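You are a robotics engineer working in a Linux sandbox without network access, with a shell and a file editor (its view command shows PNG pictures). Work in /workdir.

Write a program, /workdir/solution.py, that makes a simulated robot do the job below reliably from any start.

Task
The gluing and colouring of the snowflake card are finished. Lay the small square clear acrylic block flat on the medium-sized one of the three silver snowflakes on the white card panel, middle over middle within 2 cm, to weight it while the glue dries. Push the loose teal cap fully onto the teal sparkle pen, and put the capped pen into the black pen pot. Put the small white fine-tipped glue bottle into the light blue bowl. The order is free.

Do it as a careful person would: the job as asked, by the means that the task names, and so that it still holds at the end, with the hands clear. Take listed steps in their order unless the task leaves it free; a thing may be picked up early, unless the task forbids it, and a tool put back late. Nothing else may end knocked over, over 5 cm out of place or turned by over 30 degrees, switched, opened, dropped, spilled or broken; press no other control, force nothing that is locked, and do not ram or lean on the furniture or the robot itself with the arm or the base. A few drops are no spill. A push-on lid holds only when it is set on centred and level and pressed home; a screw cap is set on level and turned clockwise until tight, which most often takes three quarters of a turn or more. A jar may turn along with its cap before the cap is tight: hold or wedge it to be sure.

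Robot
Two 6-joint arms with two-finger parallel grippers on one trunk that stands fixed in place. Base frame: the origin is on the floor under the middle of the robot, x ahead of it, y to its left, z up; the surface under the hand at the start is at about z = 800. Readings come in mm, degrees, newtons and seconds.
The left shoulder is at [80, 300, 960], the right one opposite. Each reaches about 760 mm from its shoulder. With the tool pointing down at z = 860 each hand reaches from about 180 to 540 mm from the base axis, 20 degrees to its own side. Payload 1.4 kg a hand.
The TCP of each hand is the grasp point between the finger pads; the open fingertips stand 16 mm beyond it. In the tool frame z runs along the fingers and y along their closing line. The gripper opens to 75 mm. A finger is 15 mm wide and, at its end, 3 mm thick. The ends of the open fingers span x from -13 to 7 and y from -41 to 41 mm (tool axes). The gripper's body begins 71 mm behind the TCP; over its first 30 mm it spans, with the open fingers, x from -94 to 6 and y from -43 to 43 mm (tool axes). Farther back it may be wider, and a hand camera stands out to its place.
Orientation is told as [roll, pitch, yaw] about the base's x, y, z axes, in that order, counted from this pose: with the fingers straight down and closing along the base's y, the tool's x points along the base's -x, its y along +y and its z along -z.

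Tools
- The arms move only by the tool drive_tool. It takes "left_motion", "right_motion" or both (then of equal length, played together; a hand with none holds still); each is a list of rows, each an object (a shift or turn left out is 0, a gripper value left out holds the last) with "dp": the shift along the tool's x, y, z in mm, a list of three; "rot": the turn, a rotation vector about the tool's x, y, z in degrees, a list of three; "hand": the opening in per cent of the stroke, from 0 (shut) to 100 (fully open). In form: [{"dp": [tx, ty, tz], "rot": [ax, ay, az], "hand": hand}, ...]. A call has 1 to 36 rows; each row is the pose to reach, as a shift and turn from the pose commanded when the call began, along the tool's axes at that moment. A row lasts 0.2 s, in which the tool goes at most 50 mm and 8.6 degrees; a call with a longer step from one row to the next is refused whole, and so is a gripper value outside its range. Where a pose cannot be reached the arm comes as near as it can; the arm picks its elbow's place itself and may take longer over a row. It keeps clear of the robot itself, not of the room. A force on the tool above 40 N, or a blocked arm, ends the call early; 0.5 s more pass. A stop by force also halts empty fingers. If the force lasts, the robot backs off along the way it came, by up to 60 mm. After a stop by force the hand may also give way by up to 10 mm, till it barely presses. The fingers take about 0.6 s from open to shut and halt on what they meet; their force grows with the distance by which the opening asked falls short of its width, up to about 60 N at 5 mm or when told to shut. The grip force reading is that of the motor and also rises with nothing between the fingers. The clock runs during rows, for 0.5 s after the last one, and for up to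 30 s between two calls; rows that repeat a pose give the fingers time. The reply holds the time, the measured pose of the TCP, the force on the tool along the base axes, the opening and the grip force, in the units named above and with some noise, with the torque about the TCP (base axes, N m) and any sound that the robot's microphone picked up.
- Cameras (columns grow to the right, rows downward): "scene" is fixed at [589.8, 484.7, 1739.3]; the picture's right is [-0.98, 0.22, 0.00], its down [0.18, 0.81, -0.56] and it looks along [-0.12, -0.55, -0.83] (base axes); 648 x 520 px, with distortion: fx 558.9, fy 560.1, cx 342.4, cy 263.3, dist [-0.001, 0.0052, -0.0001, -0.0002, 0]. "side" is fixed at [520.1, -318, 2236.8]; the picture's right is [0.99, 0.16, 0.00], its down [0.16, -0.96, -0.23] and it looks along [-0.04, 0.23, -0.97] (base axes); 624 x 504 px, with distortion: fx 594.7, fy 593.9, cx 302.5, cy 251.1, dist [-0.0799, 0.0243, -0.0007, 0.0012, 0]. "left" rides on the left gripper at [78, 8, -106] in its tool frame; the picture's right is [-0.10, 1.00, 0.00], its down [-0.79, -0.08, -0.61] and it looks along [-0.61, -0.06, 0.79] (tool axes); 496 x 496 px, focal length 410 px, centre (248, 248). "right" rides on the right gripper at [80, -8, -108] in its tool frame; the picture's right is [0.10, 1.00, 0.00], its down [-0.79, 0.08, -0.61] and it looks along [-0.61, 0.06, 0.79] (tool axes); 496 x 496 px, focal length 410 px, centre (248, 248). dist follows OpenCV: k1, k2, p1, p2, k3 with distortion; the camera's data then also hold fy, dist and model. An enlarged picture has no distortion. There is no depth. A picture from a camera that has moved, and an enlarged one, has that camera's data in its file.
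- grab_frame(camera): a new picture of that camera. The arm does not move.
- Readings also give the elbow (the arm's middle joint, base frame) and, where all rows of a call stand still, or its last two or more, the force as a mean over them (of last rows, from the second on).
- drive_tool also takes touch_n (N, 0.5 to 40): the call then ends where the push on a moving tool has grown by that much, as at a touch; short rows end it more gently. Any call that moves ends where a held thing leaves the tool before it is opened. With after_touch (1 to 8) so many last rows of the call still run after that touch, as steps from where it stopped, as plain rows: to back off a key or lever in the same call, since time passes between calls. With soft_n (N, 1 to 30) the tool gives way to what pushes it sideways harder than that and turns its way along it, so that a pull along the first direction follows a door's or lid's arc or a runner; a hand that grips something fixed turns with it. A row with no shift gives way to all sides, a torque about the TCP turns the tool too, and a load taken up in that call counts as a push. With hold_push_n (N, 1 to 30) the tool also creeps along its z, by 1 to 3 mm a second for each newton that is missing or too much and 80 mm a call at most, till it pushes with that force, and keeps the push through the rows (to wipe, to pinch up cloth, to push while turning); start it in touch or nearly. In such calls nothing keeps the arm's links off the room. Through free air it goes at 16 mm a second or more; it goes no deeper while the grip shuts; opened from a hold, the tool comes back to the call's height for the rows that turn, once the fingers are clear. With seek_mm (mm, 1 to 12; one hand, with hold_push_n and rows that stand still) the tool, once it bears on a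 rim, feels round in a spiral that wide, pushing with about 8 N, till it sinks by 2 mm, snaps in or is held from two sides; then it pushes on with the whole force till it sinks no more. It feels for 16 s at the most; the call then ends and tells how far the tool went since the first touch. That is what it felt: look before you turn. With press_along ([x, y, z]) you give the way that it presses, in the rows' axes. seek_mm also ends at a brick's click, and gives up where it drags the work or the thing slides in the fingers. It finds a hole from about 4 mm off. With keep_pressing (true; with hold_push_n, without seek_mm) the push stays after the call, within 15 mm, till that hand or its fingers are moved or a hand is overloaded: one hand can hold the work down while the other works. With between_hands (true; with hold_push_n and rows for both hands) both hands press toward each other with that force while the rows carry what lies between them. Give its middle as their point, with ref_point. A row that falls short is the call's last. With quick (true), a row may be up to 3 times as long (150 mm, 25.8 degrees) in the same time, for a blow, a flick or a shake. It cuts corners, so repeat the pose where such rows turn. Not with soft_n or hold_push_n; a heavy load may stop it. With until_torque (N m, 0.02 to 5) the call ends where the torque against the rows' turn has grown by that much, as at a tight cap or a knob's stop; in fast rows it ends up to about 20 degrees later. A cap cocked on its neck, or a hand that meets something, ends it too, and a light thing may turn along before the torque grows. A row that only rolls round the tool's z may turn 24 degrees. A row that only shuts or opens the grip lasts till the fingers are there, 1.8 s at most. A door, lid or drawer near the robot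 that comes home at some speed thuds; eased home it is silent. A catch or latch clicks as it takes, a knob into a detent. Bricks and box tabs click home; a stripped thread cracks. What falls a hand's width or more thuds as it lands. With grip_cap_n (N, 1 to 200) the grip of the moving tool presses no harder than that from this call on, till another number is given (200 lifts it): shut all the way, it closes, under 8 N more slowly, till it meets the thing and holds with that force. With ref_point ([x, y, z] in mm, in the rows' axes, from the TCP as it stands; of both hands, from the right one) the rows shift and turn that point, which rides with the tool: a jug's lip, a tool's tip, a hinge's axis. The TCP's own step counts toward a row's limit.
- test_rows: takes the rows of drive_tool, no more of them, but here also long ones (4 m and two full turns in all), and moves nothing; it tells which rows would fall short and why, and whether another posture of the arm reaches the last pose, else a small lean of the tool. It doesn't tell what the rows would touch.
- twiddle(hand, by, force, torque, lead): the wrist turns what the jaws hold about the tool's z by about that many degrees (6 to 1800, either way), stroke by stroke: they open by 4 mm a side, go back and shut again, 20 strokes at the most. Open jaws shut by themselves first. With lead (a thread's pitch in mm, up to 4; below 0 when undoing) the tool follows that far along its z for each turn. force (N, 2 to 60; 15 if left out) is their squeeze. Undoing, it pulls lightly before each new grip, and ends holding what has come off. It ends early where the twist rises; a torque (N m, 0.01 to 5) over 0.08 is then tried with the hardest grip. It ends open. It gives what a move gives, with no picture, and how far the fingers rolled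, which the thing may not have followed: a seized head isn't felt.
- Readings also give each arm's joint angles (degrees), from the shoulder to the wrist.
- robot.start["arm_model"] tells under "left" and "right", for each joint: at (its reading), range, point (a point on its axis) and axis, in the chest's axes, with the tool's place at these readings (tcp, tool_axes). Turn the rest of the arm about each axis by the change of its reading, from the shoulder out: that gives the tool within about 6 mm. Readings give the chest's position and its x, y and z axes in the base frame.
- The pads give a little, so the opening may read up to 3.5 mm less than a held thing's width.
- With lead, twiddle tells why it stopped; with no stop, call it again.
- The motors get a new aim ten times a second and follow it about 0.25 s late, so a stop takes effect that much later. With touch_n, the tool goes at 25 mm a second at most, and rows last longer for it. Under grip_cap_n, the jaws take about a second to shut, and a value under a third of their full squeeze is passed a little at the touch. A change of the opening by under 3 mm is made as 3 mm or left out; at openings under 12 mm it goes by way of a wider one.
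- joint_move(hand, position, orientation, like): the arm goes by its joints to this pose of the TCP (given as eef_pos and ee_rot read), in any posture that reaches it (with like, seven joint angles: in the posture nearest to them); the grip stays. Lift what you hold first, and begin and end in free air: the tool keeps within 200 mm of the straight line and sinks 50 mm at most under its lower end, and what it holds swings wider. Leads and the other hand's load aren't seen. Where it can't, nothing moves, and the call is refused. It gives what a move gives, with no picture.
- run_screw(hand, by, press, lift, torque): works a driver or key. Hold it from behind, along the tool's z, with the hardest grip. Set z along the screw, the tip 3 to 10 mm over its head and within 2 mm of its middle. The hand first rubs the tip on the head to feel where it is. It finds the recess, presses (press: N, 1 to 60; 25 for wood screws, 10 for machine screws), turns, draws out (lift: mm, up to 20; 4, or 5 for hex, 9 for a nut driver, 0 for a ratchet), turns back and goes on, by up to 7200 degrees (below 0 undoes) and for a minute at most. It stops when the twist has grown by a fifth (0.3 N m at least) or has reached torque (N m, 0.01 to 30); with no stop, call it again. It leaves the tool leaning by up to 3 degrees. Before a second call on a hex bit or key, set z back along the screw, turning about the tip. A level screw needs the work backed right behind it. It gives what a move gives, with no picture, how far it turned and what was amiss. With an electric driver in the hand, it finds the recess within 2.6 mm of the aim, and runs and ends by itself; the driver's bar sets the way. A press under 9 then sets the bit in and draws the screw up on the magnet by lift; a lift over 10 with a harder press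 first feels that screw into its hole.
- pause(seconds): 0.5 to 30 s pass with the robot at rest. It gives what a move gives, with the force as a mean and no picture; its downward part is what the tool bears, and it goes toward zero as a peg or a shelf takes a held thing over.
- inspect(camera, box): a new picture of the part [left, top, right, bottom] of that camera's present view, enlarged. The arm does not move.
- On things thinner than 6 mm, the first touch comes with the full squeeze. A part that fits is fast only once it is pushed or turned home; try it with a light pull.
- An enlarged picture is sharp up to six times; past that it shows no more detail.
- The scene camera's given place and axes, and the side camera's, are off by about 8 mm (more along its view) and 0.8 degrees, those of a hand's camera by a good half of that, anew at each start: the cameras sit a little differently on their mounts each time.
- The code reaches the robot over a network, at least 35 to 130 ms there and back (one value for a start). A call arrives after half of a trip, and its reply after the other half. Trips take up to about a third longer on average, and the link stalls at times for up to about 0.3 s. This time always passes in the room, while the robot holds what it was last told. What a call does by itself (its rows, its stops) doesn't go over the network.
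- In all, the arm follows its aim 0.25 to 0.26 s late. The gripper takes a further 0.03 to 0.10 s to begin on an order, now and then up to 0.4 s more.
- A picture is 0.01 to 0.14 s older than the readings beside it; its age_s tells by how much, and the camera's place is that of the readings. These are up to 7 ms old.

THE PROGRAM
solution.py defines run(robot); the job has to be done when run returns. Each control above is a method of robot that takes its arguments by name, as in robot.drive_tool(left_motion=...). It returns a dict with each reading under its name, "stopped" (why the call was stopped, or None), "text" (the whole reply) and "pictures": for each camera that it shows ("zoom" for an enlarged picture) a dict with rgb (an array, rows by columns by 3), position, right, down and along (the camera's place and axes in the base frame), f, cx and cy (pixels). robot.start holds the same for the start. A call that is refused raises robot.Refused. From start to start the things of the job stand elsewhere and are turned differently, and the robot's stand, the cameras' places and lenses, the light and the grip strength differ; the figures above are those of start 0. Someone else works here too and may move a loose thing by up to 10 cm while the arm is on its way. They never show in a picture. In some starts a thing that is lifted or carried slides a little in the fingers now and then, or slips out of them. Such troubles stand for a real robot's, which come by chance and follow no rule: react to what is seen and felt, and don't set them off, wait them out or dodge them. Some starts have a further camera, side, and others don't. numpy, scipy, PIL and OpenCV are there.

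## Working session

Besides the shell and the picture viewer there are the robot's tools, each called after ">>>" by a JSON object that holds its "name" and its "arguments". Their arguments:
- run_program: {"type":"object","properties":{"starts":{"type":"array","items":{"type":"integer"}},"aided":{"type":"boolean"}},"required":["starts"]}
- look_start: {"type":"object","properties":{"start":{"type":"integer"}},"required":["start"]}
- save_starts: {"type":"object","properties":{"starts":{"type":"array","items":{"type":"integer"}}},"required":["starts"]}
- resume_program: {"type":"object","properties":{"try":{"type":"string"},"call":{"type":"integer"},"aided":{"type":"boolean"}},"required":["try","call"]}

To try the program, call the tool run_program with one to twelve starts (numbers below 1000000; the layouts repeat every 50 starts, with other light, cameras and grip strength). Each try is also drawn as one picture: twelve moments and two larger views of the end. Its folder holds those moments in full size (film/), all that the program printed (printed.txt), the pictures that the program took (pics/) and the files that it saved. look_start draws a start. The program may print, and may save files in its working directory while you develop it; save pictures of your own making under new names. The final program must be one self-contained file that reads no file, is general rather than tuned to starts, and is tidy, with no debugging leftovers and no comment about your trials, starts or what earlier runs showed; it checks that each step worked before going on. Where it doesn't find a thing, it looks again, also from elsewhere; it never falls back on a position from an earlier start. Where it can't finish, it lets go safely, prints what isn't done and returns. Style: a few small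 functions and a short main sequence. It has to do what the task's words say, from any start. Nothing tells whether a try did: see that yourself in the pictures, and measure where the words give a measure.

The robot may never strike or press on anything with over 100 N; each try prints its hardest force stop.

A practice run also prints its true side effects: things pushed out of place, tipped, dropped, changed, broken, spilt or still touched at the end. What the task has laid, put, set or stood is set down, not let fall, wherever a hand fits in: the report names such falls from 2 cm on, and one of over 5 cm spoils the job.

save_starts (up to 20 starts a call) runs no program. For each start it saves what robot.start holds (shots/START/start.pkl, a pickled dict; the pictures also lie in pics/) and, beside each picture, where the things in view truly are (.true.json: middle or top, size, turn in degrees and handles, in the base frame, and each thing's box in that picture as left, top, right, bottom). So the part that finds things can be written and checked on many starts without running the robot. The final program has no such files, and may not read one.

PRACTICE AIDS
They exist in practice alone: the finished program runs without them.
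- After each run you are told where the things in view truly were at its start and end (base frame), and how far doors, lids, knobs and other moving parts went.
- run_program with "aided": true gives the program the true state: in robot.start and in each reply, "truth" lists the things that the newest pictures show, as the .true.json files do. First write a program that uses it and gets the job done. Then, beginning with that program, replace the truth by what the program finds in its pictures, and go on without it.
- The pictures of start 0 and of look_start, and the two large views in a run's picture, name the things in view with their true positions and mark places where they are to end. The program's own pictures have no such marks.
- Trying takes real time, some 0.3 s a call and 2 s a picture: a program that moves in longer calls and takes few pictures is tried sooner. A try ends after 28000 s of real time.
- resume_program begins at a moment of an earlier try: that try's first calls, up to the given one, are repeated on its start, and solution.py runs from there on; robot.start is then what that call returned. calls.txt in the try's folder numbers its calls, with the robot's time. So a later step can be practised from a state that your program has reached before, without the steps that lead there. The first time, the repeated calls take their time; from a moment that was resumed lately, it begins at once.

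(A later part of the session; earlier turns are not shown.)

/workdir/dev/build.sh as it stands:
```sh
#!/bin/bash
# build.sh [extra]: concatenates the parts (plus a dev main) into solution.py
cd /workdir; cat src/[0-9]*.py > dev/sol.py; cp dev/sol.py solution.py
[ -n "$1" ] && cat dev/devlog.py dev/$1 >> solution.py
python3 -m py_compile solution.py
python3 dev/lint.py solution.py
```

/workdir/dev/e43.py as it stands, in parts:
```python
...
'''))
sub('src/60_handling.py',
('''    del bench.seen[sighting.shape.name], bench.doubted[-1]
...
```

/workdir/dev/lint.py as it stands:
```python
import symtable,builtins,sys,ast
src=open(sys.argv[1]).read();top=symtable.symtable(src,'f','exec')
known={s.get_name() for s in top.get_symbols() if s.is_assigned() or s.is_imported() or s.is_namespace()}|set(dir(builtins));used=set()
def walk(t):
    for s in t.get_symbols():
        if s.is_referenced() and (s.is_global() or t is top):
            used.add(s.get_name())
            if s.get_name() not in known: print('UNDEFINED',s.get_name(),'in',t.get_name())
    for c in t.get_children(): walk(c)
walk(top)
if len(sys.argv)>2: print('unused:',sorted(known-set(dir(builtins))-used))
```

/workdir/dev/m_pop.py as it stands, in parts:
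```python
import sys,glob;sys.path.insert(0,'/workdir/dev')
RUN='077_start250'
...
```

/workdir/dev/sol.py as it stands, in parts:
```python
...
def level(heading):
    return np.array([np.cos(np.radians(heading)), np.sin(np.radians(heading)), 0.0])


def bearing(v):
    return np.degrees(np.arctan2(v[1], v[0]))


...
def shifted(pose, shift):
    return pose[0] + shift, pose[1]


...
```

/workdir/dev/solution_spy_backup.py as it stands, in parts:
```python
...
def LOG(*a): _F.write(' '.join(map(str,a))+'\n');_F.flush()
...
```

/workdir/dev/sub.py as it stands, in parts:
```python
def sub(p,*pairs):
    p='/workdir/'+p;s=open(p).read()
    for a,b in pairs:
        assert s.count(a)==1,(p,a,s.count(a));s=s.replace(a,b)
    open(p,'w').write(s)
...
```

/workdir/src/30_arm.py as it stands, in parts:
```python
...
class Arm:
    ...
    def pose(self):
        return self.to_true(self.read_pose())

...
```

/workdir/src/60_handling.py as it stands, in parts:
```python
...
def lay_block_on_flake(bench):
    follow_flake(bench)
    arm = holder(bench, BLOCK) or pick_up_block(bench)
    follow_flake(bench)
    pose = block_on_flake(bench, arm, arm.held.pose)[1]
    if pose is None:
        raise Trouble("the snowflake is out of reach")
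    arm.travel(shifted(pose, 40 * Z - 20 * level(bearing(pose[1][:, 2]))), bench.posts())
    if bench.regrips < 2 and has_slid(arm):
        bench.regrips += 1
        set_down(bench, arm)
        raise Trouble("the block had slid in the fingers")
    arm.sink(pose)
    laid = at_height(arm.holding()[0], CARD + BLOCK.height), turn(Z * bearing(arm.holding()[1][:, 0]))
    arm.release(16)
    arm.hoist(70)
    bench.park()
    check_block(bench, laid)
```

```bash
cd /workdir && cat src/80_main.py && cat dev/m_g.py && diff dev/m_g.py dev/m_ns.py
```

```text
# ---------------------------------------------------------------- the whole job

def recover(bench):
    """After a mishap: note what has slipped out, free empty fingers and go back to the waiting places."""
    bench.pause(1)
    for arm in bench.arms:
        with suppress(Trouble):
            arm.check_hold()
    for arm in bench.arms:
        if not arm.held:
            arm.grip(arm.opening() + 16)
        if arm.pose()[0][2] < TABLE + 60:
            arm.slide(shifted(arm.pose(), 50 * Z))
    bench.park()


def persist(bench, step):
    """Try a step until it is done or the same trouble has come four times. A repeat makes it start afresh."""
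    troubles = []
    while True:
        try:
            step(bench)
            return True
        except Exception as trouble:
            print(f"Setback: {trouble}.")
            troubles.append(str(trouble))
        repeats = troubles.count(troubles[-1])
        give_up = repeats == 4 or len(troubles) == 12
        for remedy in (recover, empty_hands, recover) if give_up or repeats == 2 else (recover,):
            with suppress(Exception):
                remedy(bench)
        if give_up:
            return False


def run(robot):
    bench = Bench(robot)
    jobs = {"the glue bottle is not in the bowl": put_glue_in_bowl,
            "the pen is not capped and in the pot": cap_and_pot_pen,
            "the block is not on the snowflake": lay_block_on_flake}
    ready = persist(bench, get_ready)
    undone = [lack for lack, job in jobs.items() if not (ready and persist(bench, job))]
    print(f"Not done: {'; '.join(undone)}." if undone else "Done.")
NAMES={'pen':'teal sparkle pen','capped pen':'teal sparkle pen','cap':'teal pen cap','pen pot':'pen pot','glue bottle':'fine-tip glue bottle','block':'small acrylic block','bowl':'blue sorting bowl'}
WATCH={};CARRIED=set();OFF={}
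_PM=[];_MS=[];KEEP=[];LAST=[];BENCH=[]
def keep(tag,views,*more):
    def slim(v):
        p=dict(v.picture);p['rgb']=cv2.imencode('.png',p['rgb'])[1];return (p,v.pose,v.grey)
    with open('keep.pkl','ab') as f: pickle.dump((tag,[slim(v) for v in (views if isinstance(views,(list,tuple)) else [views])],dict(TRUTH),*more),f)
def watch(bench,r,tag):
    held={NAMES[a.held.shape.name]:a for a in bench.arms if a.held}
    if any(a.held and a.held.shape is CAPPED_PEN for a in bench.arms): held['teal pen cap']=None
    for t in r.get('truth') or []:
        n=t['name'];c=np.array(t['centre'],float)
        if n in held:
            a=held[n];WATCH.pop(n,None)
            if a:
                d=a.pose()[1].T@(c-a.holding()[0])
                if np.linalg.norm(d-OFF.get((n,a.name),0))>8: LOG(f"   ~held {n} {a.name} off in tool by",d,tag,bench.left.readings['time']);OFF[n,a.name]=d
        elif n not in ('pen','pencil','glue nozzle') and bench.left.readings['time']>=0:
            if n in WATCH and np.linalg.norm(WATCH[n][0]-c)>3.5 and n not in CARRIED: LOG(f"   ~MOVED {n}",WATCH[n][0],'->',c,f"yaw {t['yaw']} tilt {t['tilt']} between {WATCH[n][1]:.0f}s and {bench.left.readings['time']:.0f}s")
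            CARRIED.discard(n);WATCH[n]=c,bench.left.readings['time']
class Spy:
    def __init__(s,r): s._r=r;s.bench=None
    def __getattr__(s,n):
        f=getattr(s._r,n)
        if n not in ('grab_frame','inspect'): return f
        def g(**k):
            r=f(**k);note_truth(r)
            if s.bench: watch(s.bench,r,k['camera'])
            return r
        return g
def after(n,hook):
    G=globals();f=G[n]
    def g(*a,**k):
        r=f(*a,**k);hook(r,*a,**k);return r
    G[n]=g
def spy_on(robot,bench=None):
    G=globals();spy=Spy(robot);note_truth(robot.start)
    if bench:
        for x in bench.arms+bench.cameras: x.robot=spy
    bench=spy.bench=bench or Bench(spy);trace(bench);watch(bench,robot.start,'start');BENCH.append(bench)
    now=lambda: f"{bench.left.readings['time']:.0f}s"
    G['print']=lambda *a: LOG(now(),'PRINT',*a)
    for n in ('get_ready','put_glue_in_bowl','pass_pen','cap_pen','put_pen_in_pot','lay_block_on_flake','set_down'):
        after(n,lambda r,*a,n=n: LOG('==',n,now(),*[solve_joints(x.side,x.read_pose())[0].round() for x in bench.arms]))
    def ready(r,b):
        report(bench,robot);LOG('  fixed',*[(c.name,c.error) for c in bench.cameras])
        pickle.dump(dict(errors=[a.errors for a in bench.arms],grey=[a.grey for a in bench.arms],cams=[(c.error,c.grey) for c in bench.cameras],flake=bench.flake,seen={k:(s.shape is STANDING_CAP,s.pose) for k,s in bench.seen.items()}),open('state.pkl','wb'))
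    after('get_ready',ready)
    cf=G['confirm']
    def confirm(b,arm,before):
        try: r=cf(b,arm,before)
        except Trouble:
            keep('confirm!',LAST[-1],before.shape.name,before.pose)
            raise
        keep('confirm',LAST[-1],before.shape.name,before.pose)
        LOG('  confirm',r.shape.name,round(r.score,2),r.pose[0]-before.pose[0]);return r
    G['confirm']=confirm
    lg=Arm.release
    def let_go(arm,*a,**k):
        if arm.held.shape is BLOCK and np.linalg.norm(arm.holding()[0]-bench.flake)<60:
            note_truth(arm.robot.grab_frame(camera=arm.name));b=TRUTH.get('small acrylic block');LOG('CHECK low',round(placed(arm.holding(),BLOCK.points())[:,2].min()-CARD,1),'true',b and (b['foot_top_z'][0]-CARD,b['tilt']))
        CARRIED.add(NAMES[arm.held.shape.name])
        if arm.held.shape is CAPPED_PEN: CARRIED.add('teal pen cap')
        lg(arm,*a,**k)
    Arm.release=let_go
    def looked(v,*a): LAST[:]=LAST[-2:]+[v]
    after('look',looked)
    def tri(r,views,pose,*shapes):
        d=difference(pose,r[0]);d[3]=0;shape=shapes[-1]
        if shape.name=='cap': _MS.append('/'.join('%.2f'%x for x in r[1])+':%.0f'%np.linalg.norm(d[:3]))
        if shape is MOUTH: LOG('  mouth',np.round(r[1],2).tolist(),d[:3])
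        if len(views)==1 and shape is MOUTH: keep('mouth',views,pose,bench.left.pose())
        if max(r[1])<0.25 or shape is CAPPED_PEN: keep('tri',views,shape.name,pose)
        if max(r[1])<0.25 or abs(d).max()>6 or shape is CAPPED_PEN: LOG(f'   hold {shape.name}',np.round(r[1],2).tolist(),d)
    after('triangulate',tri)
    sh=Arm.shift
    def shift(s,v,**k):
        if bench.left.held and bench.right.held:
            o,ax=cap_offset(bench),s.holding()[1][:,0];_CAP.append(f'{o@ax:.0f}/{np.linalg.norm(o-(o@ax)*ax):.1f}')
        sh(s,v,**k)
    Arm.shift=shift
    def pressed(r,b,forces):
        if _CAP: LOG('  creep',len(_CAP),*_CAP[-60:],'ang',np.degrees(b.right.holding()[1].T@b.left.holding()[1][:,0])[1:]);_CAP.clear()
        if _MS: LOG('  capfit',*_MS[-40:]);_MS.clear()
        if r: LOG('  push',forces[-1],[k for k in b.left.readings if not k.startswith(('left','right'))])
    after('press_together',pressed)
    def gl(r,b,c):
        sc=match(LAST[-1],BOTTLE,(at_height(b.pose[0], TABLE + 25), np.eye(3)),20,1.5,BOTTLE.turns)[0].score;LOG('CHECK glue',c.name,r,round(sc,2),'bowl',round(b.score,2))
    after('glue_is_in',gl)
    after('put_glue_in_bowl',lambda r,b: [glue_is_in(b.find(BOWL),c) for c in b.cameras])
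    after('get_ready',lambda r,b: [glue_is_in(b.seen['bowl'],c) for c in b.cameras])
    after('teal_over',lambda r,p,c: LOG('  teal',c.name,round(r)))
    after('check_block',lambda r,b,laid: LOG('CHECK block',round(b.seen['block'].score,2),'seen',b.seen['block'].pose[0]-b.flake,'true',np.subtract(TRUTH['small acrylic block']['centre'],TRUTH['medium silver snowflake']['centre']) if TRUTH else ''))
    after('refine',lambda r,v,g: g.shape is BLOCK and bench.flake is not None and np.linalg.norm(g.pose[0]-bench.flake)<25 and LOG('  blockfit',r.pose[0]-bench.flake,round(r.score,2)))
    after('find_flake',lambda r,v,near,half: half==135 and LOG('  flake',r[0]-near,round(r[1],3)))
    st=Arm.step;steps=[0];lp=G['lower_pen']
    def lower(*a):
        steps[0]=0
        try: lp(*a)
        finally: LOG('  potmiss',*_PM);_PM.clear()
    G['lower_pen']=lower
    def step(s,goal,speed=60):
        st(s,goal,speed)
        if s.held and s.held.shape is CAPPED_PEN and speed==40 and TRUTH and 'pen pot' in bench.seen and np.linalg.norm((s.holding()[0]-bench.seen['pen pot'].pose[0])[:2])<70:
            steps[0]+=1;_PM.append('%.0f/%.0f'%(np.linalg.norm((s.pose()[0]-goal[0])[:2]),(s.pose()[0]-goal[0])[2]))
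            if steps[0] in (4,12): POTLOG(bench,steps[0]+1)
    Arm.step=step
    return bench
_run,_Bench=run,Bench
def run(robot):
    try:
        bench=spy_on(robot);globals()['Bench']=lambda r: bench
        if 'tweak' in globals(): tweak(bench)
        _run(robot)
    except Exception: LOG('CRASH',traceback.format_exc()[-900:])
_hs=has_slid
def has_slid(arm):
    r=_hs(arm);now=LAST[-1];pixels = now.project(placed(arm.holding(), arm.held.shape.points())).astype(int).clip(3, 492)
    (left, top), (right, bottom) = pixels.min(axis=0), pixels.max(axis=0)
    fw,fn=(edge_field(np.log(view.picture["rgb"] + 8.0, dtype=np.float32)) for view in (arm.as_gripped,now));fw=fw[top:bottom, left:right]
    sc=cv2.matchTemplate(fn[top - 3:bottom + 3, left - 3:right + 3], fw, cv2.TM_CCORR).max()/(fw**2).sum()
    b=TRUTH.get('small acrylic block');keep('blockhold',[now,arm.as_gripped],arm.holding(),arm.pose(),arm.held.pose)
    LOG('CHECK slid',r,round(float(sc),2),b and (arm.pose()[1].T@(np.array(b['centre'])-arm.holding()[0]),b['tilt']));return r
123a124,127
> 
> def tweak(bench):
>     """as on a start that has no side camera"""
>     del bench.cameras[1:]
```

```bash
cd /workdir && python3 - <<'E'
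import sys; sys.path.insert(0,'/workdir/dev')
from sub import sub
sub('src/60_handling.py',("shifted(pose, 40 * Z - 20 * level(bearing(pose[1][:, 2])))","shifted(pose, 60 * Z - 20 * level(bearing(pose[1][:, 2])))"))
for f in ('dev/m_g.py','dev/m_ns.py'):
    sub(f,("if r: LOG('  push',forces[-1],[k for k in b.left.readings if not k.startswith(('left','right'))])","if 'snap' in r or 'pop' in r: LOG('  push',forces[0],forces[-1],'snap' in r,'pop' in r)"))
E
cat src/30_arm.py
```

```text
# ---------------------------------------------------------------- the arms

FULL_OPENING = 75.0
FINGERTIPS = np.array([[6.0, -39.0, 16.0], [6.0, 39.0, 16.0]])
PADS = np.array([-3.0, 0.0, 10.0])  # where the fingers pinch a thin thing
TRUNK = np.array([[0, y, 135, 905] for y in range(-400, 401, 50)], float)
TABLE_TOP = np.array([[500, 0, 2000, TABLE + 5]])
EMPTY_WAITS = [(290, 340, 1090, 0), (140, 520, 1090, 70)]  # x, y, z and heading of the left hand
LOADED_WAITS = [(440, 220, 1130, 0), (430, 40, 1100, -35), (440, 480, 1130, 25)]


@lru_cache
def hand_points(opening):
    """Points all over the hand and its camera, in tool axes."""
    points = []
    for z in range(16, -57, -12):
        for x in np.linspace(7, max(-94, -5 - 1.05 * (16 - z) - 1.3 * max(0, -27 - z)), 8):
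            points += [(x, s * (opening / 2 + t), z) for s in (-1, 1) for t in (0, 3 + 0.3 * (16 - z))]
    points += product(np.linspace(-94, 6, 8), np.linspace(-45, 45, 7), (-71, -86, -101))
    points += [(-44, 0, z) + 33 * level(a) for z in range(-120, -201, -20) for a in range(0, 360, 30)]
    points += [(x, y, -120) for x in range(-10, 80, 10) for y in (-10, 10)]
    points += [(89 + x, y, z - 120) for x, z in ((17, 2), (-17, -2), (2, -17), (-2, 17)) for y in (-22, 0, 22)]
    return np.array(points, float)


def gap_to(balls, posts):
    """The least gap between balls (x, y, z, radius) and upright cylinders (x, y, radius, top)."""
    beside = cdist(balls[:, :2], posts[:, :2]) - posts[:, 2]
    return (np.maximum(beside, balls[:, 2:3] - posts[:, 3]) - balls[:, 3:]).min()


def gap_between(balls, others):
    return (cdist(balls[:, :3], others[:, :3]) - balls[:, 3:] - others[:, 3]).min()


def as_row(step):
    return {"dp": list(step[:3]), "rot": list(step[3:])}


def eased(count):
    t = np.arange(1, count + 1) / count
    return t * t * (3 - 2 * t)


class Arm:
    """One arm, worked in true poses: its readings are corrected by what calibration found."""

    def __init__(self, robot, name, readings):
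        self.robot, self.name, self.side, self.readings = robot, name, SIDES[name], readings
        self.mount = compose(inverse(self.read_pose()), camera_pose(robot.start["pictures"][name]))
        self.home = self.read_pose()
        self.errors = np.zeros(24)  # joint offsets, sag, the offsets of tool and camera, and a shift
        self.grey = np.full(3, 170.0)
        self.held = None  # what it holds, with its pose in tool axes
        self.as_gripped = None  # its camera's view of that before the lift
        self.partner = None

    def read_pose(self):
        axes = Rotation.from_euler("xyz", self.readings[self.name + "_ee_rot"], degrees=True).as_matrix()
        return np.array(self.readings[self.name + "_eef_pos"], float), axes @ TOOL_DOWN

    def to_true(self, read):
        """Each joint is off by its own offset, by sag, and by its share, to first order, of a fixed shift."""
        q, behind, ahead = (solve_joints(self.side, shifted(read, t * self.errors[21:]))[0] for t in (0, -0.01, 0.01))
        levers = np.array([[1, 0.6, 0.25], [0, 1, 0.4], [0, 0, 1]]) @ np.sin(link_angles(q))
        bend = np.sin(np.radians(min(q[2] - FOREARM_BEND, 90))) ** 2
        share = 50 * (ahead - behind) * bend / (bend + 0.009)
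        bent = q + self.errors[:6] + np.r_[0, self.errors[6:9] * levers, 0, 0] + share
        tool = compose(read, compose(inverse(forward(self.side, q)), forward(self.side, bent)))
        return nudge(tool, self.errors[9:15])

    def aim(self, true):
        """The pose that is read at a true one, and the room to the arm's limits, less if it is not quite met."""
        q, room = solve_joints(self.side, true)
        read, tries = shifted(forward(self.side, q - self.errors[:6]), -self.errors[21:]), []
        while len(tries) < 7 and (len(tries) < 2 or tries[-1][0] > 0.1):
            rest = compose(inverse(self.to_true(read)), true)
            tries.append((np.linalg.norm(rest[0]), compose(read, rest)))
            read = tries[-1][1]
        miss, read = min(tries, key=lambda attempt: attempt[0])
        return read, min(room, solve_joints(self.side, read)[1] - 5 * miss)

    def to_read(self, true):
        return self.aim(true)[0]

    def pose(self):
        return self.to_true(self.read_pose())

    def opening(self):
        return self.readings[self.name + "_grip_width"]

    def room(self, pose):
        return self.aim(pose)[1]

    def corrected(self, picture):
        tool = self.to_true(compose(camera_pose(picture), inverse(self.mount)))
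        return compose(tool, nudge(self.mount, self.errors[15:21]))

    def holding(self):
        """The pose of what it holds."""
        return compose(self.pose(), self.held.pose)

    def carrying(self, pose):
        """The hand's pose that puts what it holds at this pose."""
        return compose(pose, inverse(self.held.pose))

    def check_hold(self):
        if self.held and self.opening() < self.held.shape.width() - 5:
            name, self.held = self.held.shape.name, None
            raise Trouble(f"the {self.name} hand has lost the {name}")

    def balls(self, pose, opening=None):
        """Balls that cover the forearm, the hand and what it holds."""
        points = hand_points(round(self.opening() if opening is None else opening))
        if self.held:
            body = self.held.shape.points()
            spine = np.linspace(body.min(axis=0) * X, body.max(axis=0) * X, 12)
            points = np.vstack([points, placed(self.held.pose, np.vstack([body[::3], spine]))])
        elbow, wrist, joint = arm_points(self.side, solve_joints(self.side, pose)[0])
        outward = np.cross(joint - wrist, np.cross(Z, joint - [60, 300 * self.side, 0]))
        links = np.vstack([np.linspace(elbow, wrist, 8), joint, joint - 65 * unit(outward)])
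        return np.vstack([np.c_[placed(pose, points), np.zeros(len(points))], np.c_[links, np.full(len(links), 42)]])

    def clearance(self, pose, posts, opening=None):
        return gap_to(self.balls(pose, opening), np.vstack([TRUNK, posts]))

    def drive(self, steps, **options):
        """Run rows, given as steps from the present aim. A stop of the call is Trouble."""
        self.call([as_row(step) for step in steps], **options)
        if self.readings["stopped"]:
            raise Trouble(f"{self.name} hand: {self.readings['stopped']}")
        self.check_hold()

    def call(self, rows, **options):
        self.readings.update(self.robot.drive_tool(**{self.name + "_motion": rows}, **options))

    def grip(self, opening, force=200):
        self.call([{"hand": min(100.0, 100 * opening / FULL_OPENING)}], grip_cap_n=force)

    def release(self, extra):
        self.grip(self.opening() + extra)
        self.held = None

    def step(self, goal, speed=60):
        """One straight move from where the hand is read to be, which also takes out its lag."""
        step = difference(self.read_pose(), self.to_read(goal))
        rows = max(np.linalg.norm(step[:3]) / (0.2 * speed), np.linalg.norm(step[3:]) / 4)
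        self.drive([step * t for t in eased(min(int(rows) + 1, 36))])

    def shift(self, vector, speed=25):
        """Move the aim without turning it, which leaves the wrist's friction undisturbed."""
        rows = int(np.linalg.norm(vector) / (0.2 * speed)) + 2
        self.drive([np.r_[vector @ self.pose()[1] * t, 0, 0, 0] for t in eased(rows)])

    def settle(self, goal, within=1.2, tries=5):
        for _ in range(tries):
            miss = difference(self.pose(), goal)
            if np.linalg.norm(miss[:3]) < within and np.linalg.norm(miss[3:]) < 0.5 * within:
                break
            self.step(goal)

    def slide(self, goal, stops=(0.3, 0.7, 1.0), speed=60):
        """Go along a straight line, coming back onto it at each stop."""
        start = self.pose()
        for t in stops:
            self.step(nudge(start, difference(start, goal) * t), speed)

    def hoisted(self, read, height):
        """The read pose after the shoulder alone has raised it by about this height."""
        q = solve_joints(self.side, read)[0]
        angle = np.degrees(height / np.hypot(read[0][0] - 80, read[0][1] - 300 * self.side))
        return nudge(read, difference(forward(self.side, q), forward(self.side, q - angle * np.eye(6)[1])))

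    def hoist(self, height):
        """Rise or sink by the shoulder alone. A stretched arm lurches whenever its elbow has to reverse."""
        read = self.read_pose()
        self.drive([difference(read, self.hoisted(read, height * t)) for t in eased(int(abs(height) / 6) + 2)])

    def sink(self, goal):
        """Come over a pose, then down to it in short, measured steps."""
        self.slide(self.to_true(self.hoisted(self.to_read(goal), 35)), (0.5, 0.85, 1), speed=30)
        for _ in range(15):
            rest = self.pose()[0][2] - goal[0][2]
            if rest < 3:
                break
            self.hoist(-1 - rest / 4)

    def joint_path(self, poses):
        joints = [solve_joints(self.side, self.to_read(pose))[0] for pose in poses]
        return np.vstack([np.linspace(a, b, int(abs(b - a).max() / 2.5) + 2) for a, b in zip(joints, joints[1:])])

    def route(self, goal, posts):
        """A joint path to the goal that keeps off the posts, the table and the other arm, rising only as needed."""
        if self.room(goal) < 0:
            raise Trouble(f"the {self.name} hand does not reach so far")
        start, routes = self.pose(), []
        other = self.partner.balls(self.partner.pose())
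        groups = [TRUNK, TABLE_TOP, *posts[:, None]]

        def gaps(pose):
            balls = self.balls(pose)
            return np.array([gap_between(balls, other), *(gap_to(balls, group) for group in groups)])

        wanted = np.minimum(25, np.minimum(gaps(start), gaps(goal)) - 3)
        for first, last in sorted(product((0, 50, 110, 180, 260), repeat=2), key=sum):
            path = self.joint_path([start, self.raised(start, first), self.raised(goal, last), goal])
            least = np.min([gaps(self.to_true(forward(self.side, q))) for q in path], axis=0)
            if (least >= wanted).all():
                return path
            routes.append((least[least < wanted].min(), path))
        gap, path = max(routes, key=lambda route: route[0])
        if gap < 5:
            raise Trouble(f"the {self.name} hand finds no free way")
        return path

    def raised(self, pose, height):
        """The pose so much higher, its fingers swung forward as far as the arm needs for that."""
        hinge = level(bearing(pose[0] - [60, 300 * self.side, 0]) - 90)
        options = [(pose[0] + Z * height, turn(hinge * swing) @ pose[1]) for swing in range(0, 50, 10)]
        return next((option for option in options if height and self.room(option) > 3), pose)

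    def travel(self, goal, posts):
        """Follow a free route, slowly where the arm is stretched, and let the hand come to rest."""
        path = self.route(goal, posts)
        poses = [forward(self.side, q) for q in path]
        legs = np.array([difference(a, b) for a, b in zip(poses, poses[1:])])
        stretch = 1 / np.sin(np.radians(np.clip(path[:, 2] - FOREARM_BEND, 18, 90)))
        spans = (np.linalg.norm(legs[:, :3], axis=1) / 30, np.linalg.norm(legs[:, 3:], axis=1) / 5,
                 15 * abs(np.diff(stretch)))
        clock = np.cumsum(np.r_[0, np.max(spans, axis=0) + 1e-3])
        places = np.interp(eased(int(clock[-1]) + 2) * clock[-1], clock, np.arange(len(clock)))
        rows = [nudge(poses[int(t)], legs[min(int(t), len(legs) - 1)] * (t % 1)) for t in places] + 6 * poses[-1:]
        base = self.read_pose()
        for first in range(0, len(rows), 36):
            self.drive([difference(base, row) for row in rows[first:first + 36]])
            base = rows[first:first + 36][-1]
        self.settle(goal, within=4, tries=2)

    def park(self, posts, *sights):
        """Wait out of the way and clear of these lines of sight; with a load, well over the table."""
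        options = [(np.array([x, y * self.side, z]), attitude(heading * self.side, 48))
                   for x, y, z, heading in (LOADED_WAITS if self.held else EMPTY_WAITS)]
        avoided = np.vstack([self.partner.balls(self.partner.pose()), *sights])
        pose = max(options, key=lambda pose: min(gap_between(self.balls(pose), avoided), 20))
        if np.linalg.norm(self.pose()[0] - pose[0]) > 15:
            self.travel(pose, posts)

    def view(self, picture):
        return View(picture, self.corrected(picture), self.grey)


class FixedCamera:
    """A camera in the room, with the correction to its given pose."""

    def __init__(self, robot, name):
        self.robot, self.name = robot, name
        self.error, self.grey = np.zeros(6), np.full(3, 170.0)

    def view(self, picture):
        return View(picture, nudge(camera_pose(picture), self.error), self.grey)

    def sight(self, place, width):
        """Balls that fill its line of sight to something so wide."""
        eye = self.robot.start["pictures"][self.name]["position"]
        return np.linspace([*place, width / 2 + 20], [*eye, 0], 60)


def look(camera, points=None):
    """A new view from an arm's or a fixed camera, enlarged to show the points if any are given."""
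    robot, name = camera.robot, camera.name
    if points is None:
        return camera.view(robot.grab_frame(camera=name)["pictures"][name])
    whole = camera.view(robot.start["pictures"][name])
    if isinstance(camera, Arm):
        whole.pose = compose(camera.pose(), nudge(camera.mount, camera.errors[15:21]))
    size = np.array(whole.picture["rgb"].shape[1::-1])
    pixels = whole.project(np.reshape(points, (-1, 3))).clip(0, size)
    half = size * np.clip((np.ptp(pixels, axis=0) / size).max(), 1 / 6, 1) / 2
    middle = np.clip((pixels.min(axis=0) + pixels.max(axis=0)) / 2, half, size - half)
    box = [int(round(v)) for v in (*(middle - half), *(middle + half))]
    return camera.view(robot.inspect(camera=name, box=box)["pictures"]["zoom"])
```

```bash
cd /workdir && cat src/50_bench.py src/40_calib.py
```

```text
# ---------------------------------------------------------------- finding things

def overlooks(arm):
    """High poses from which a hand's camera sees, bit by bit, all of the table that the arms reach."""
    for roll, swing in arm.side * np.array(list(product((-90, 0, 90), (20, -20, -60)))):
        yield [60, 300 * arm.side, 1090] + 230 * level(swing), attitude(swing, 60, roll)


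class Bench:
    """The robot at its table, and where it has last seen each thing."""

    def __init__(self, robot):
        readings = dict(robot.start)
        self.left, self.right = self.arms = [Arm(robot, name, readings) for name in SIDES]
        self.left.partner, self.right.partner = self.right, self.left
        self.cameras = [FixedCamera(robot, name) for name in ("scene", "side") if name in robot.start["pictures"]]
        self.seen, self.tiles, self.first_tiles = {}, {}, {}
        self.doubted = []  # sightings on which a grasp has failed
        self.regrips = 0  # how often the block was laid down to be taken anew
        self.flake = self.mat = None
        self.pot_tries = 0  # how often the pen was held over the pot
        self.pen = PEN  # CAPPED_PEN once the cap has snapped on

    def pause(self, seconds):
        self.left.readings.update(self.left.robot.pause(seconds=seconds))

    def posts(self, *without):
        return np.vstack([np.zeros((0, 4)), *(s.posts() for name, s in self.seen.items() if name not in without)])

    def park(self, showing=None):
        """Clear the scene camera's view of a thing and, as far as the hands are empty, of the table's front."""
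        thing = [self.cameras[0].sight(showing.pose[0], showing.shape.width())] if showing else []
        front = [self.cameras[0].sight((430, y, TABLE), 40) for y in range(-300, 301, 100)]
        for arm in self.arms:
            arm.park(self.posts(), *(thing if arm.held else thing + front))

    def lookouts(self, target=None):
        """Cameras with the target or the table in view: first those in the room, then that of each free hand."""
        yield from self.cameras
        for arm in self.arms:
            for pose in overlooks(arm) if target is None else islice(viewpoints(arm, target, self.posts()), 3):
                if not arm.held and arm.room(pose) > 3 and arm.clearance(pose, self.posts()) > 20:
                    arm.partner.park(self.posts())
                    arm.travel(pose, self.posts())
                    yield arm

    def grounded(self, guess):
        """The guess, raised if the mat lies under it."""
        lift = (CARD - TABLE) * (abs(guess.pose[0] - self.mat)[:2] < MAT_HALF).all()
        return replace(guess, pose=shifted(guess.pose, lift * Z))

    def overhangs(self, guess):
        return guess.pose[0][0] - guess.shape.width() / 4 < self.mat[0] - TABLE_EDGE

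    def hidden(self, camera, view, guess):
        """Whether another thing is known to be at that place or in front of it, or an arm is in the way."""
        sight = np.vstack([at_height(guess.pose[0], TABLE), np.linspace(guess.pose[0], view.pose[0], 100)])
        sight = np.c_[sight, np.zeros(len(sight))]
        return (gap_to(sight, np.vstack([TRUNK, self.posts(guess.shape.name)])) < 2
                or any(gap_between(sight, arm.balls(arm.pose())) < 12 for arm in self.arms if arm is not camera))

    def guesses(self, camera, shapes):
        """The likeliest places for a thing on the part of the table that the arms reach, tile by tile.

        Any straight edge is like a standing block, so that is only looked for where the table has changed.
        """
        rough, whole = [], isinstance(camera, Arm) and look(camera).past_fingers()
        for tile in product(self.mat[0] + [-305, -85], self.mat[1] + [-390, -130, 130, 390]):
            key = camera, tile, self.left.readings["time"]
            corners = patch(at_height(tile, TABLE), 190, 190)
            view = self.tiles[key] = whole or self.tiles.get(key) or look(camera, corners)
            first = whole or camera.view(self.first_tiles.setdefault((camera, tile), view.picture))
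            for shape in shapes:
                shown = Change(view.picture, view.pose, view.grey, first) if shape is STANDING_BLOCK else view
                fits = match(shown, shape, on_table(shape, tile), (115, 130), 2.0, shape.turns, count=5)
                rough += [(self.grounded(guess), shown) for guess in fits]
        rough = [(guess, view) for guess, view in rough
                 if not (self.overhangs(guess) or self.hidden(camera, view, guess))]
        rough.sort(key=lambda pair: -pair[0].score)
        return sorted((refine(view, guess) for guess, view in rough[:5]), key=lambda guess: -guess.score)

    def doubts(self, sighting):
        return sum(old.shape is sighting.shape and np.linalg.norm(old.pose[0] - sighting.pose[0]) < 15
                   for old in self.doubted)

    def belief(self, sighting):
        """Its score, less far out and for each grasp that failed there. A standing cap also looks like a lying one."""
        nearness = 1 - np.linalg.norm(sighting.pose[0] - self.mat + 250 * X) / 2000
        favour = 1.25 if sighting.shape is STANDING_CAP else 1
        return sighting.score * nearness * favour * 0.65 ** self.doubts(sighting)

    def search(self, shapes):
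        """The likeliest place that an enlarged picture bears out. One camera after another looks, until it is sure."""
        found = []
        for camera in self.lookouts():
            guesses = self.guesses(camera, shapes)
            checked = [inspect(camera, guess) for guess in guesses[:3]
                       if guess.score > max(0.5 * guess.shape.enough, 0.6 * guesses[0].score)]
            found += filter(None, checked)
            if any(self.belief(sighting) > sighting.shape.enough + 0.1 for sighting in found):
                break
        if not found:
            raise Trouble(f"the {shapes[0].name} is not to be seen")
        return max(found, key=self.belief)

    def find(self, shape):
        """Look for a thing, first where it was, and note its place."""
        self.park(self.seen.get(shape.name))
        last = self.seen.pop(shape.name, None)
        again = (inspect(camera, last) for camera in self.cameras if last and last not in self.doubted)
        found = next((now for now in again if now and now.score > 0.7 * last.score), None)
        self.seen[shape.name] = found or self.search(POSTURES.get(shape.name, (shape,)))
        self.park(self.seen[shape.name])
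        return self.seen[shape.name]

    def check_in_place(self, thing):
        """It is Trouble if the cameras that have a free view of a thing no longer see it there."""
        arms = np.vstack([arm.balls(arm.pose()) for arm in self.arms])
        free = [camera for camera in self.cameras
                if gap_between(camera.sight(thing.pose[0], thing.shape.width()), arms) > -10]
        if free and not any(now and np.linalg.norm(now.pose[0] - thing.pose[0]) < 12
                            for now in (inspect(camera, thing) for camera in free)):
            raise Trouble(f"the {thing.shape.name} is no longer where it was seen")


def inspect(camera, guess):
    """The thing as an enlarged picture of the guessed place shows it, or None."""
    view = look(camera, placed(guess.pose, guess.shape.points()) + 25 * slab(1, 0)[:, None])
    found = refine(view, match(view, guess.shape, guess.pose, 16, 2.0, guess.shape.turns)[0])
    return found if found.score > found.shape.enough else None


def get_ready(bench):
    """Clear the view, find the card, calibrate arms and cameras on the mat and see where the things are."""
    for arm in bench.arms:
        arm.step(shifted(arm.pose(), Z * (TABLE + 190 - arm.pose()[0][2])), speed=120)
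    bench.park()
    for camera in bench.lookouts():
        flake, score = find_flake(look(camera), [620, 0], (330, 400))
        if score > 0.055:
            bench.flake, bench.mat = flake, flake + MAT_MIDDLE
            break
    else:
        raise Trouble("the snowflake card is not to be seen")
    for camera in bench.cameras:
        calibrate_fixed(camera, (flake, np.eye(3)))
    roughly = bench.find(POT).posts() + [0, 0, 20, 0]
    mat = calibrate(bench.arms, [survey_mat(arm, flake, roughly) for arm in bench.arms], flake)
    bench.flake, bench.mat = mat[0], mat[0] + MAT_MIDDLE
    for camera in bench.cameras:
        calibrate_fixed(camera, mat)
    for shape in (POT, BOWL, PEN, BOTTLE, BLOCK, CAP):
        with suppress(Trouble):
            bench.find(shape)


# ---------------------------------------------------------------- calibration

ERROR_SPREAD = np.r_[0.3, 0.4, 0.5, 4, 3, 4, [0.3] * 3, [1.2] * 3, 0.3, 0.3, 0.8, 4, 4, 7, [0.3] * 3, [30] * 3]
VIEW_SPREAD = np.r_[np.full(3, 1.0), np.full(3, 0.15)]


def viewpoints(arm, target, posts):
    """Free poses, each as unlike the earlier ones as can be, whose camera looks down on the target."""
    ahead, options = bearing(target - [60, 300 * arm.side, 0]), []
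    for swing, pitch, roll, aside, distance in product(range(-60, 61, 20), (45, 55, 65, 75, 85), range(-90, 91, 30),
                                                       (-0.3, 0, 0.3), (220, 280, 340, 400)):
        axes = attitude(ahead + swing, pitch, roll)
        sight = axes @ arm.mount[1] @ unit(np.array([aside, -0.36, 1]))
        pose = target - distance * sight - axes @ arm.mount[0], axes
        if sight[2] < -0.45 and pose[0][2] > TABLE + 85:
            q, room = solve_joints(arm.side, pose)
            if room > 6:
                options.append((pose, q))
    joints = np.array([q for _, q in options]) * [2, 1, 1, 1, 1.5, 0.7]
    novelty = 1000 - np.linalg.norm(joints - joints.mean(axis=0), axis=1)
    while novelty.max() > 0:
        best = np.argmax(novelty)
        if arm.clearance(options[best][0], posts) > 40:
            yield options[best][0]
            novelty = np.minimum(novelty, np.linalg.norm(joints - joints[best], axis=1))
        novelty[best] = 0


def survey_mat(arm, flake, posts):
    """Pictures of the mat from varied postures, each with the camera's pose over the mat."""
    pictures, sightings = [], []
    for pose in islice(viewpoints(arm, flake, posts), 14):
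        arm.travel(pose, posts)
        view = look(arm)
        pictures.append(view.picture)
        over_mat = pose_over_mat(view, flake)
        if over_mat is not None:
            sightings.append((view.picture, over_mat))
            arm.grey = mat_colour(view, flake)
        if len(sightings) == 6:
            break
    arm.park(posts)
    if len(sightings) < 3:
        raise Trouble(f"the {arm.name} camera does not make out the mat")
    return sightings, fingertip_pixels(pictures)


def calibrate(arms, surveys, flake):
    """Fit each arm's errors so that its camera poses agree with the mat. Gives the mat's pose."""

    def misfit(x):
        mat, parts = (at_height(x, CARD), turn(Z * x[2])), [x[2:3] / 1.0]
        for arm, (sightings, tips), errors in zip(arms, surveys, x[3:].reshape(len(arms), -1)):
            arm.errors = errors
            own_view = View(sightings[0][0], nudge(arm.mount, errors[15:21]), arm.grey)
            parts += [errors / ERROR_SPREAD, (arm.to_true(arm.home)[0] - arm.home[0]) / 2]
            parts += [(own_view.project(FINGERTIPS) - tips).ravel()]
            parts += [difference(arm.corrected(picture), compose(mat, over_mat)) / VIEW_SPREAD
                      for picture, over_mat in sightings]
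        return np.concatenate(parts)

    x = least_squares(misfit, np.r_[flake[:2], np.zeros(1 + len(arms) * len(ERROR_SPREAD))]).x
    x = least_squares(misfit, x, loss="soft_l1", f_scale=2).x
    misfit(x)
    return at_height(x, CARD), turn(Z * x[2])


def calibrate_fixed(camera, mat):
    view = look(camera, patch(mat[0], 200, 200))
    over_mat = pose_over_mat(view, mat[0])
    if over_mat is not None:
        camera.error = difference(camera_pose(view.picture), compose(mat, over_mat))
    camera.grey = mat_colour(view, mat[0])
```

```bash
cd /workdir && dev/build.sh m_g.py; cat dev/digest.py; cat dev/m_pop.py
```

```text
UNDEFINED tweak in run
import sys,glob,re
pat=sys.argv[2] if len(sys.argv)>2 else 'MOVED|PRINT|FAILED|TEXT|~held|not confirmed|CHECK block|   hold|push |pot 0'
for f in sorted(glob.glob(f'/workdir/runs/{sys.argv[1]}/log.txt'),key=lambda f:(f.split('/')[-2][:3],int(f.split('start')[-1].split('/')[0]))):
    print('#',f.split('/')[-2])
    for l in open(f):
        if re.search(pat,l) and not re.search(r'TEXT \w+ stops so far: \d+$',l.strip()): print('  ',re.sub(r' +',' ',l.strip())[:230])
import sys,glob;sys.path.insert(0,'/workdir/dev')
RUN='077_start250'
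def run(robot):
    try:
        import rp
        st=pickle.load(open(f"/workdir/runs/{RUN}/state.pkl","rb"))
        bench=Bench(Proxy(robot,rp.fake(RUN).start));bench.left.readings.update(robot.start)
        for a,e,g in zip(bench.arms,st['errors'],st['grey']): a.errors,a.grey=e,g
        left,right=bench.arms;ax=level(70.2);A=np.array([ax,np.cross(Z,ax),Z])
        right.held=Sighting(PEN,compose(inverse(right.pose()),(np.array([463,-1,1027.]),turn(Z*70.2))))
        R=left.readings;p0=[a.read_pose() for a in bench.arms]
        def tr(tag):
            LOG(tag,'heard',[l for l in R['text'].split('\n') if 'heard' in l],*[(a.name,A@(a.read_pose()[0]-p[0]),A@turn_vector(a.read_pose()[1]@p[1].T),'F',A@R[a.name+'_force'],'T',np.round(100*A@R[a.name+'_ft_torque'])) for a,p in zip(bench.arms,p0)],R['left_grip_width'])
        tr('start')
        for f in np.arange(15,-6,-1.5):
            press_together(bench,np.linspace(f,f-1.5,3));tr(f-1.5)
    except Exception: LOG(traceback.format_exc())
```

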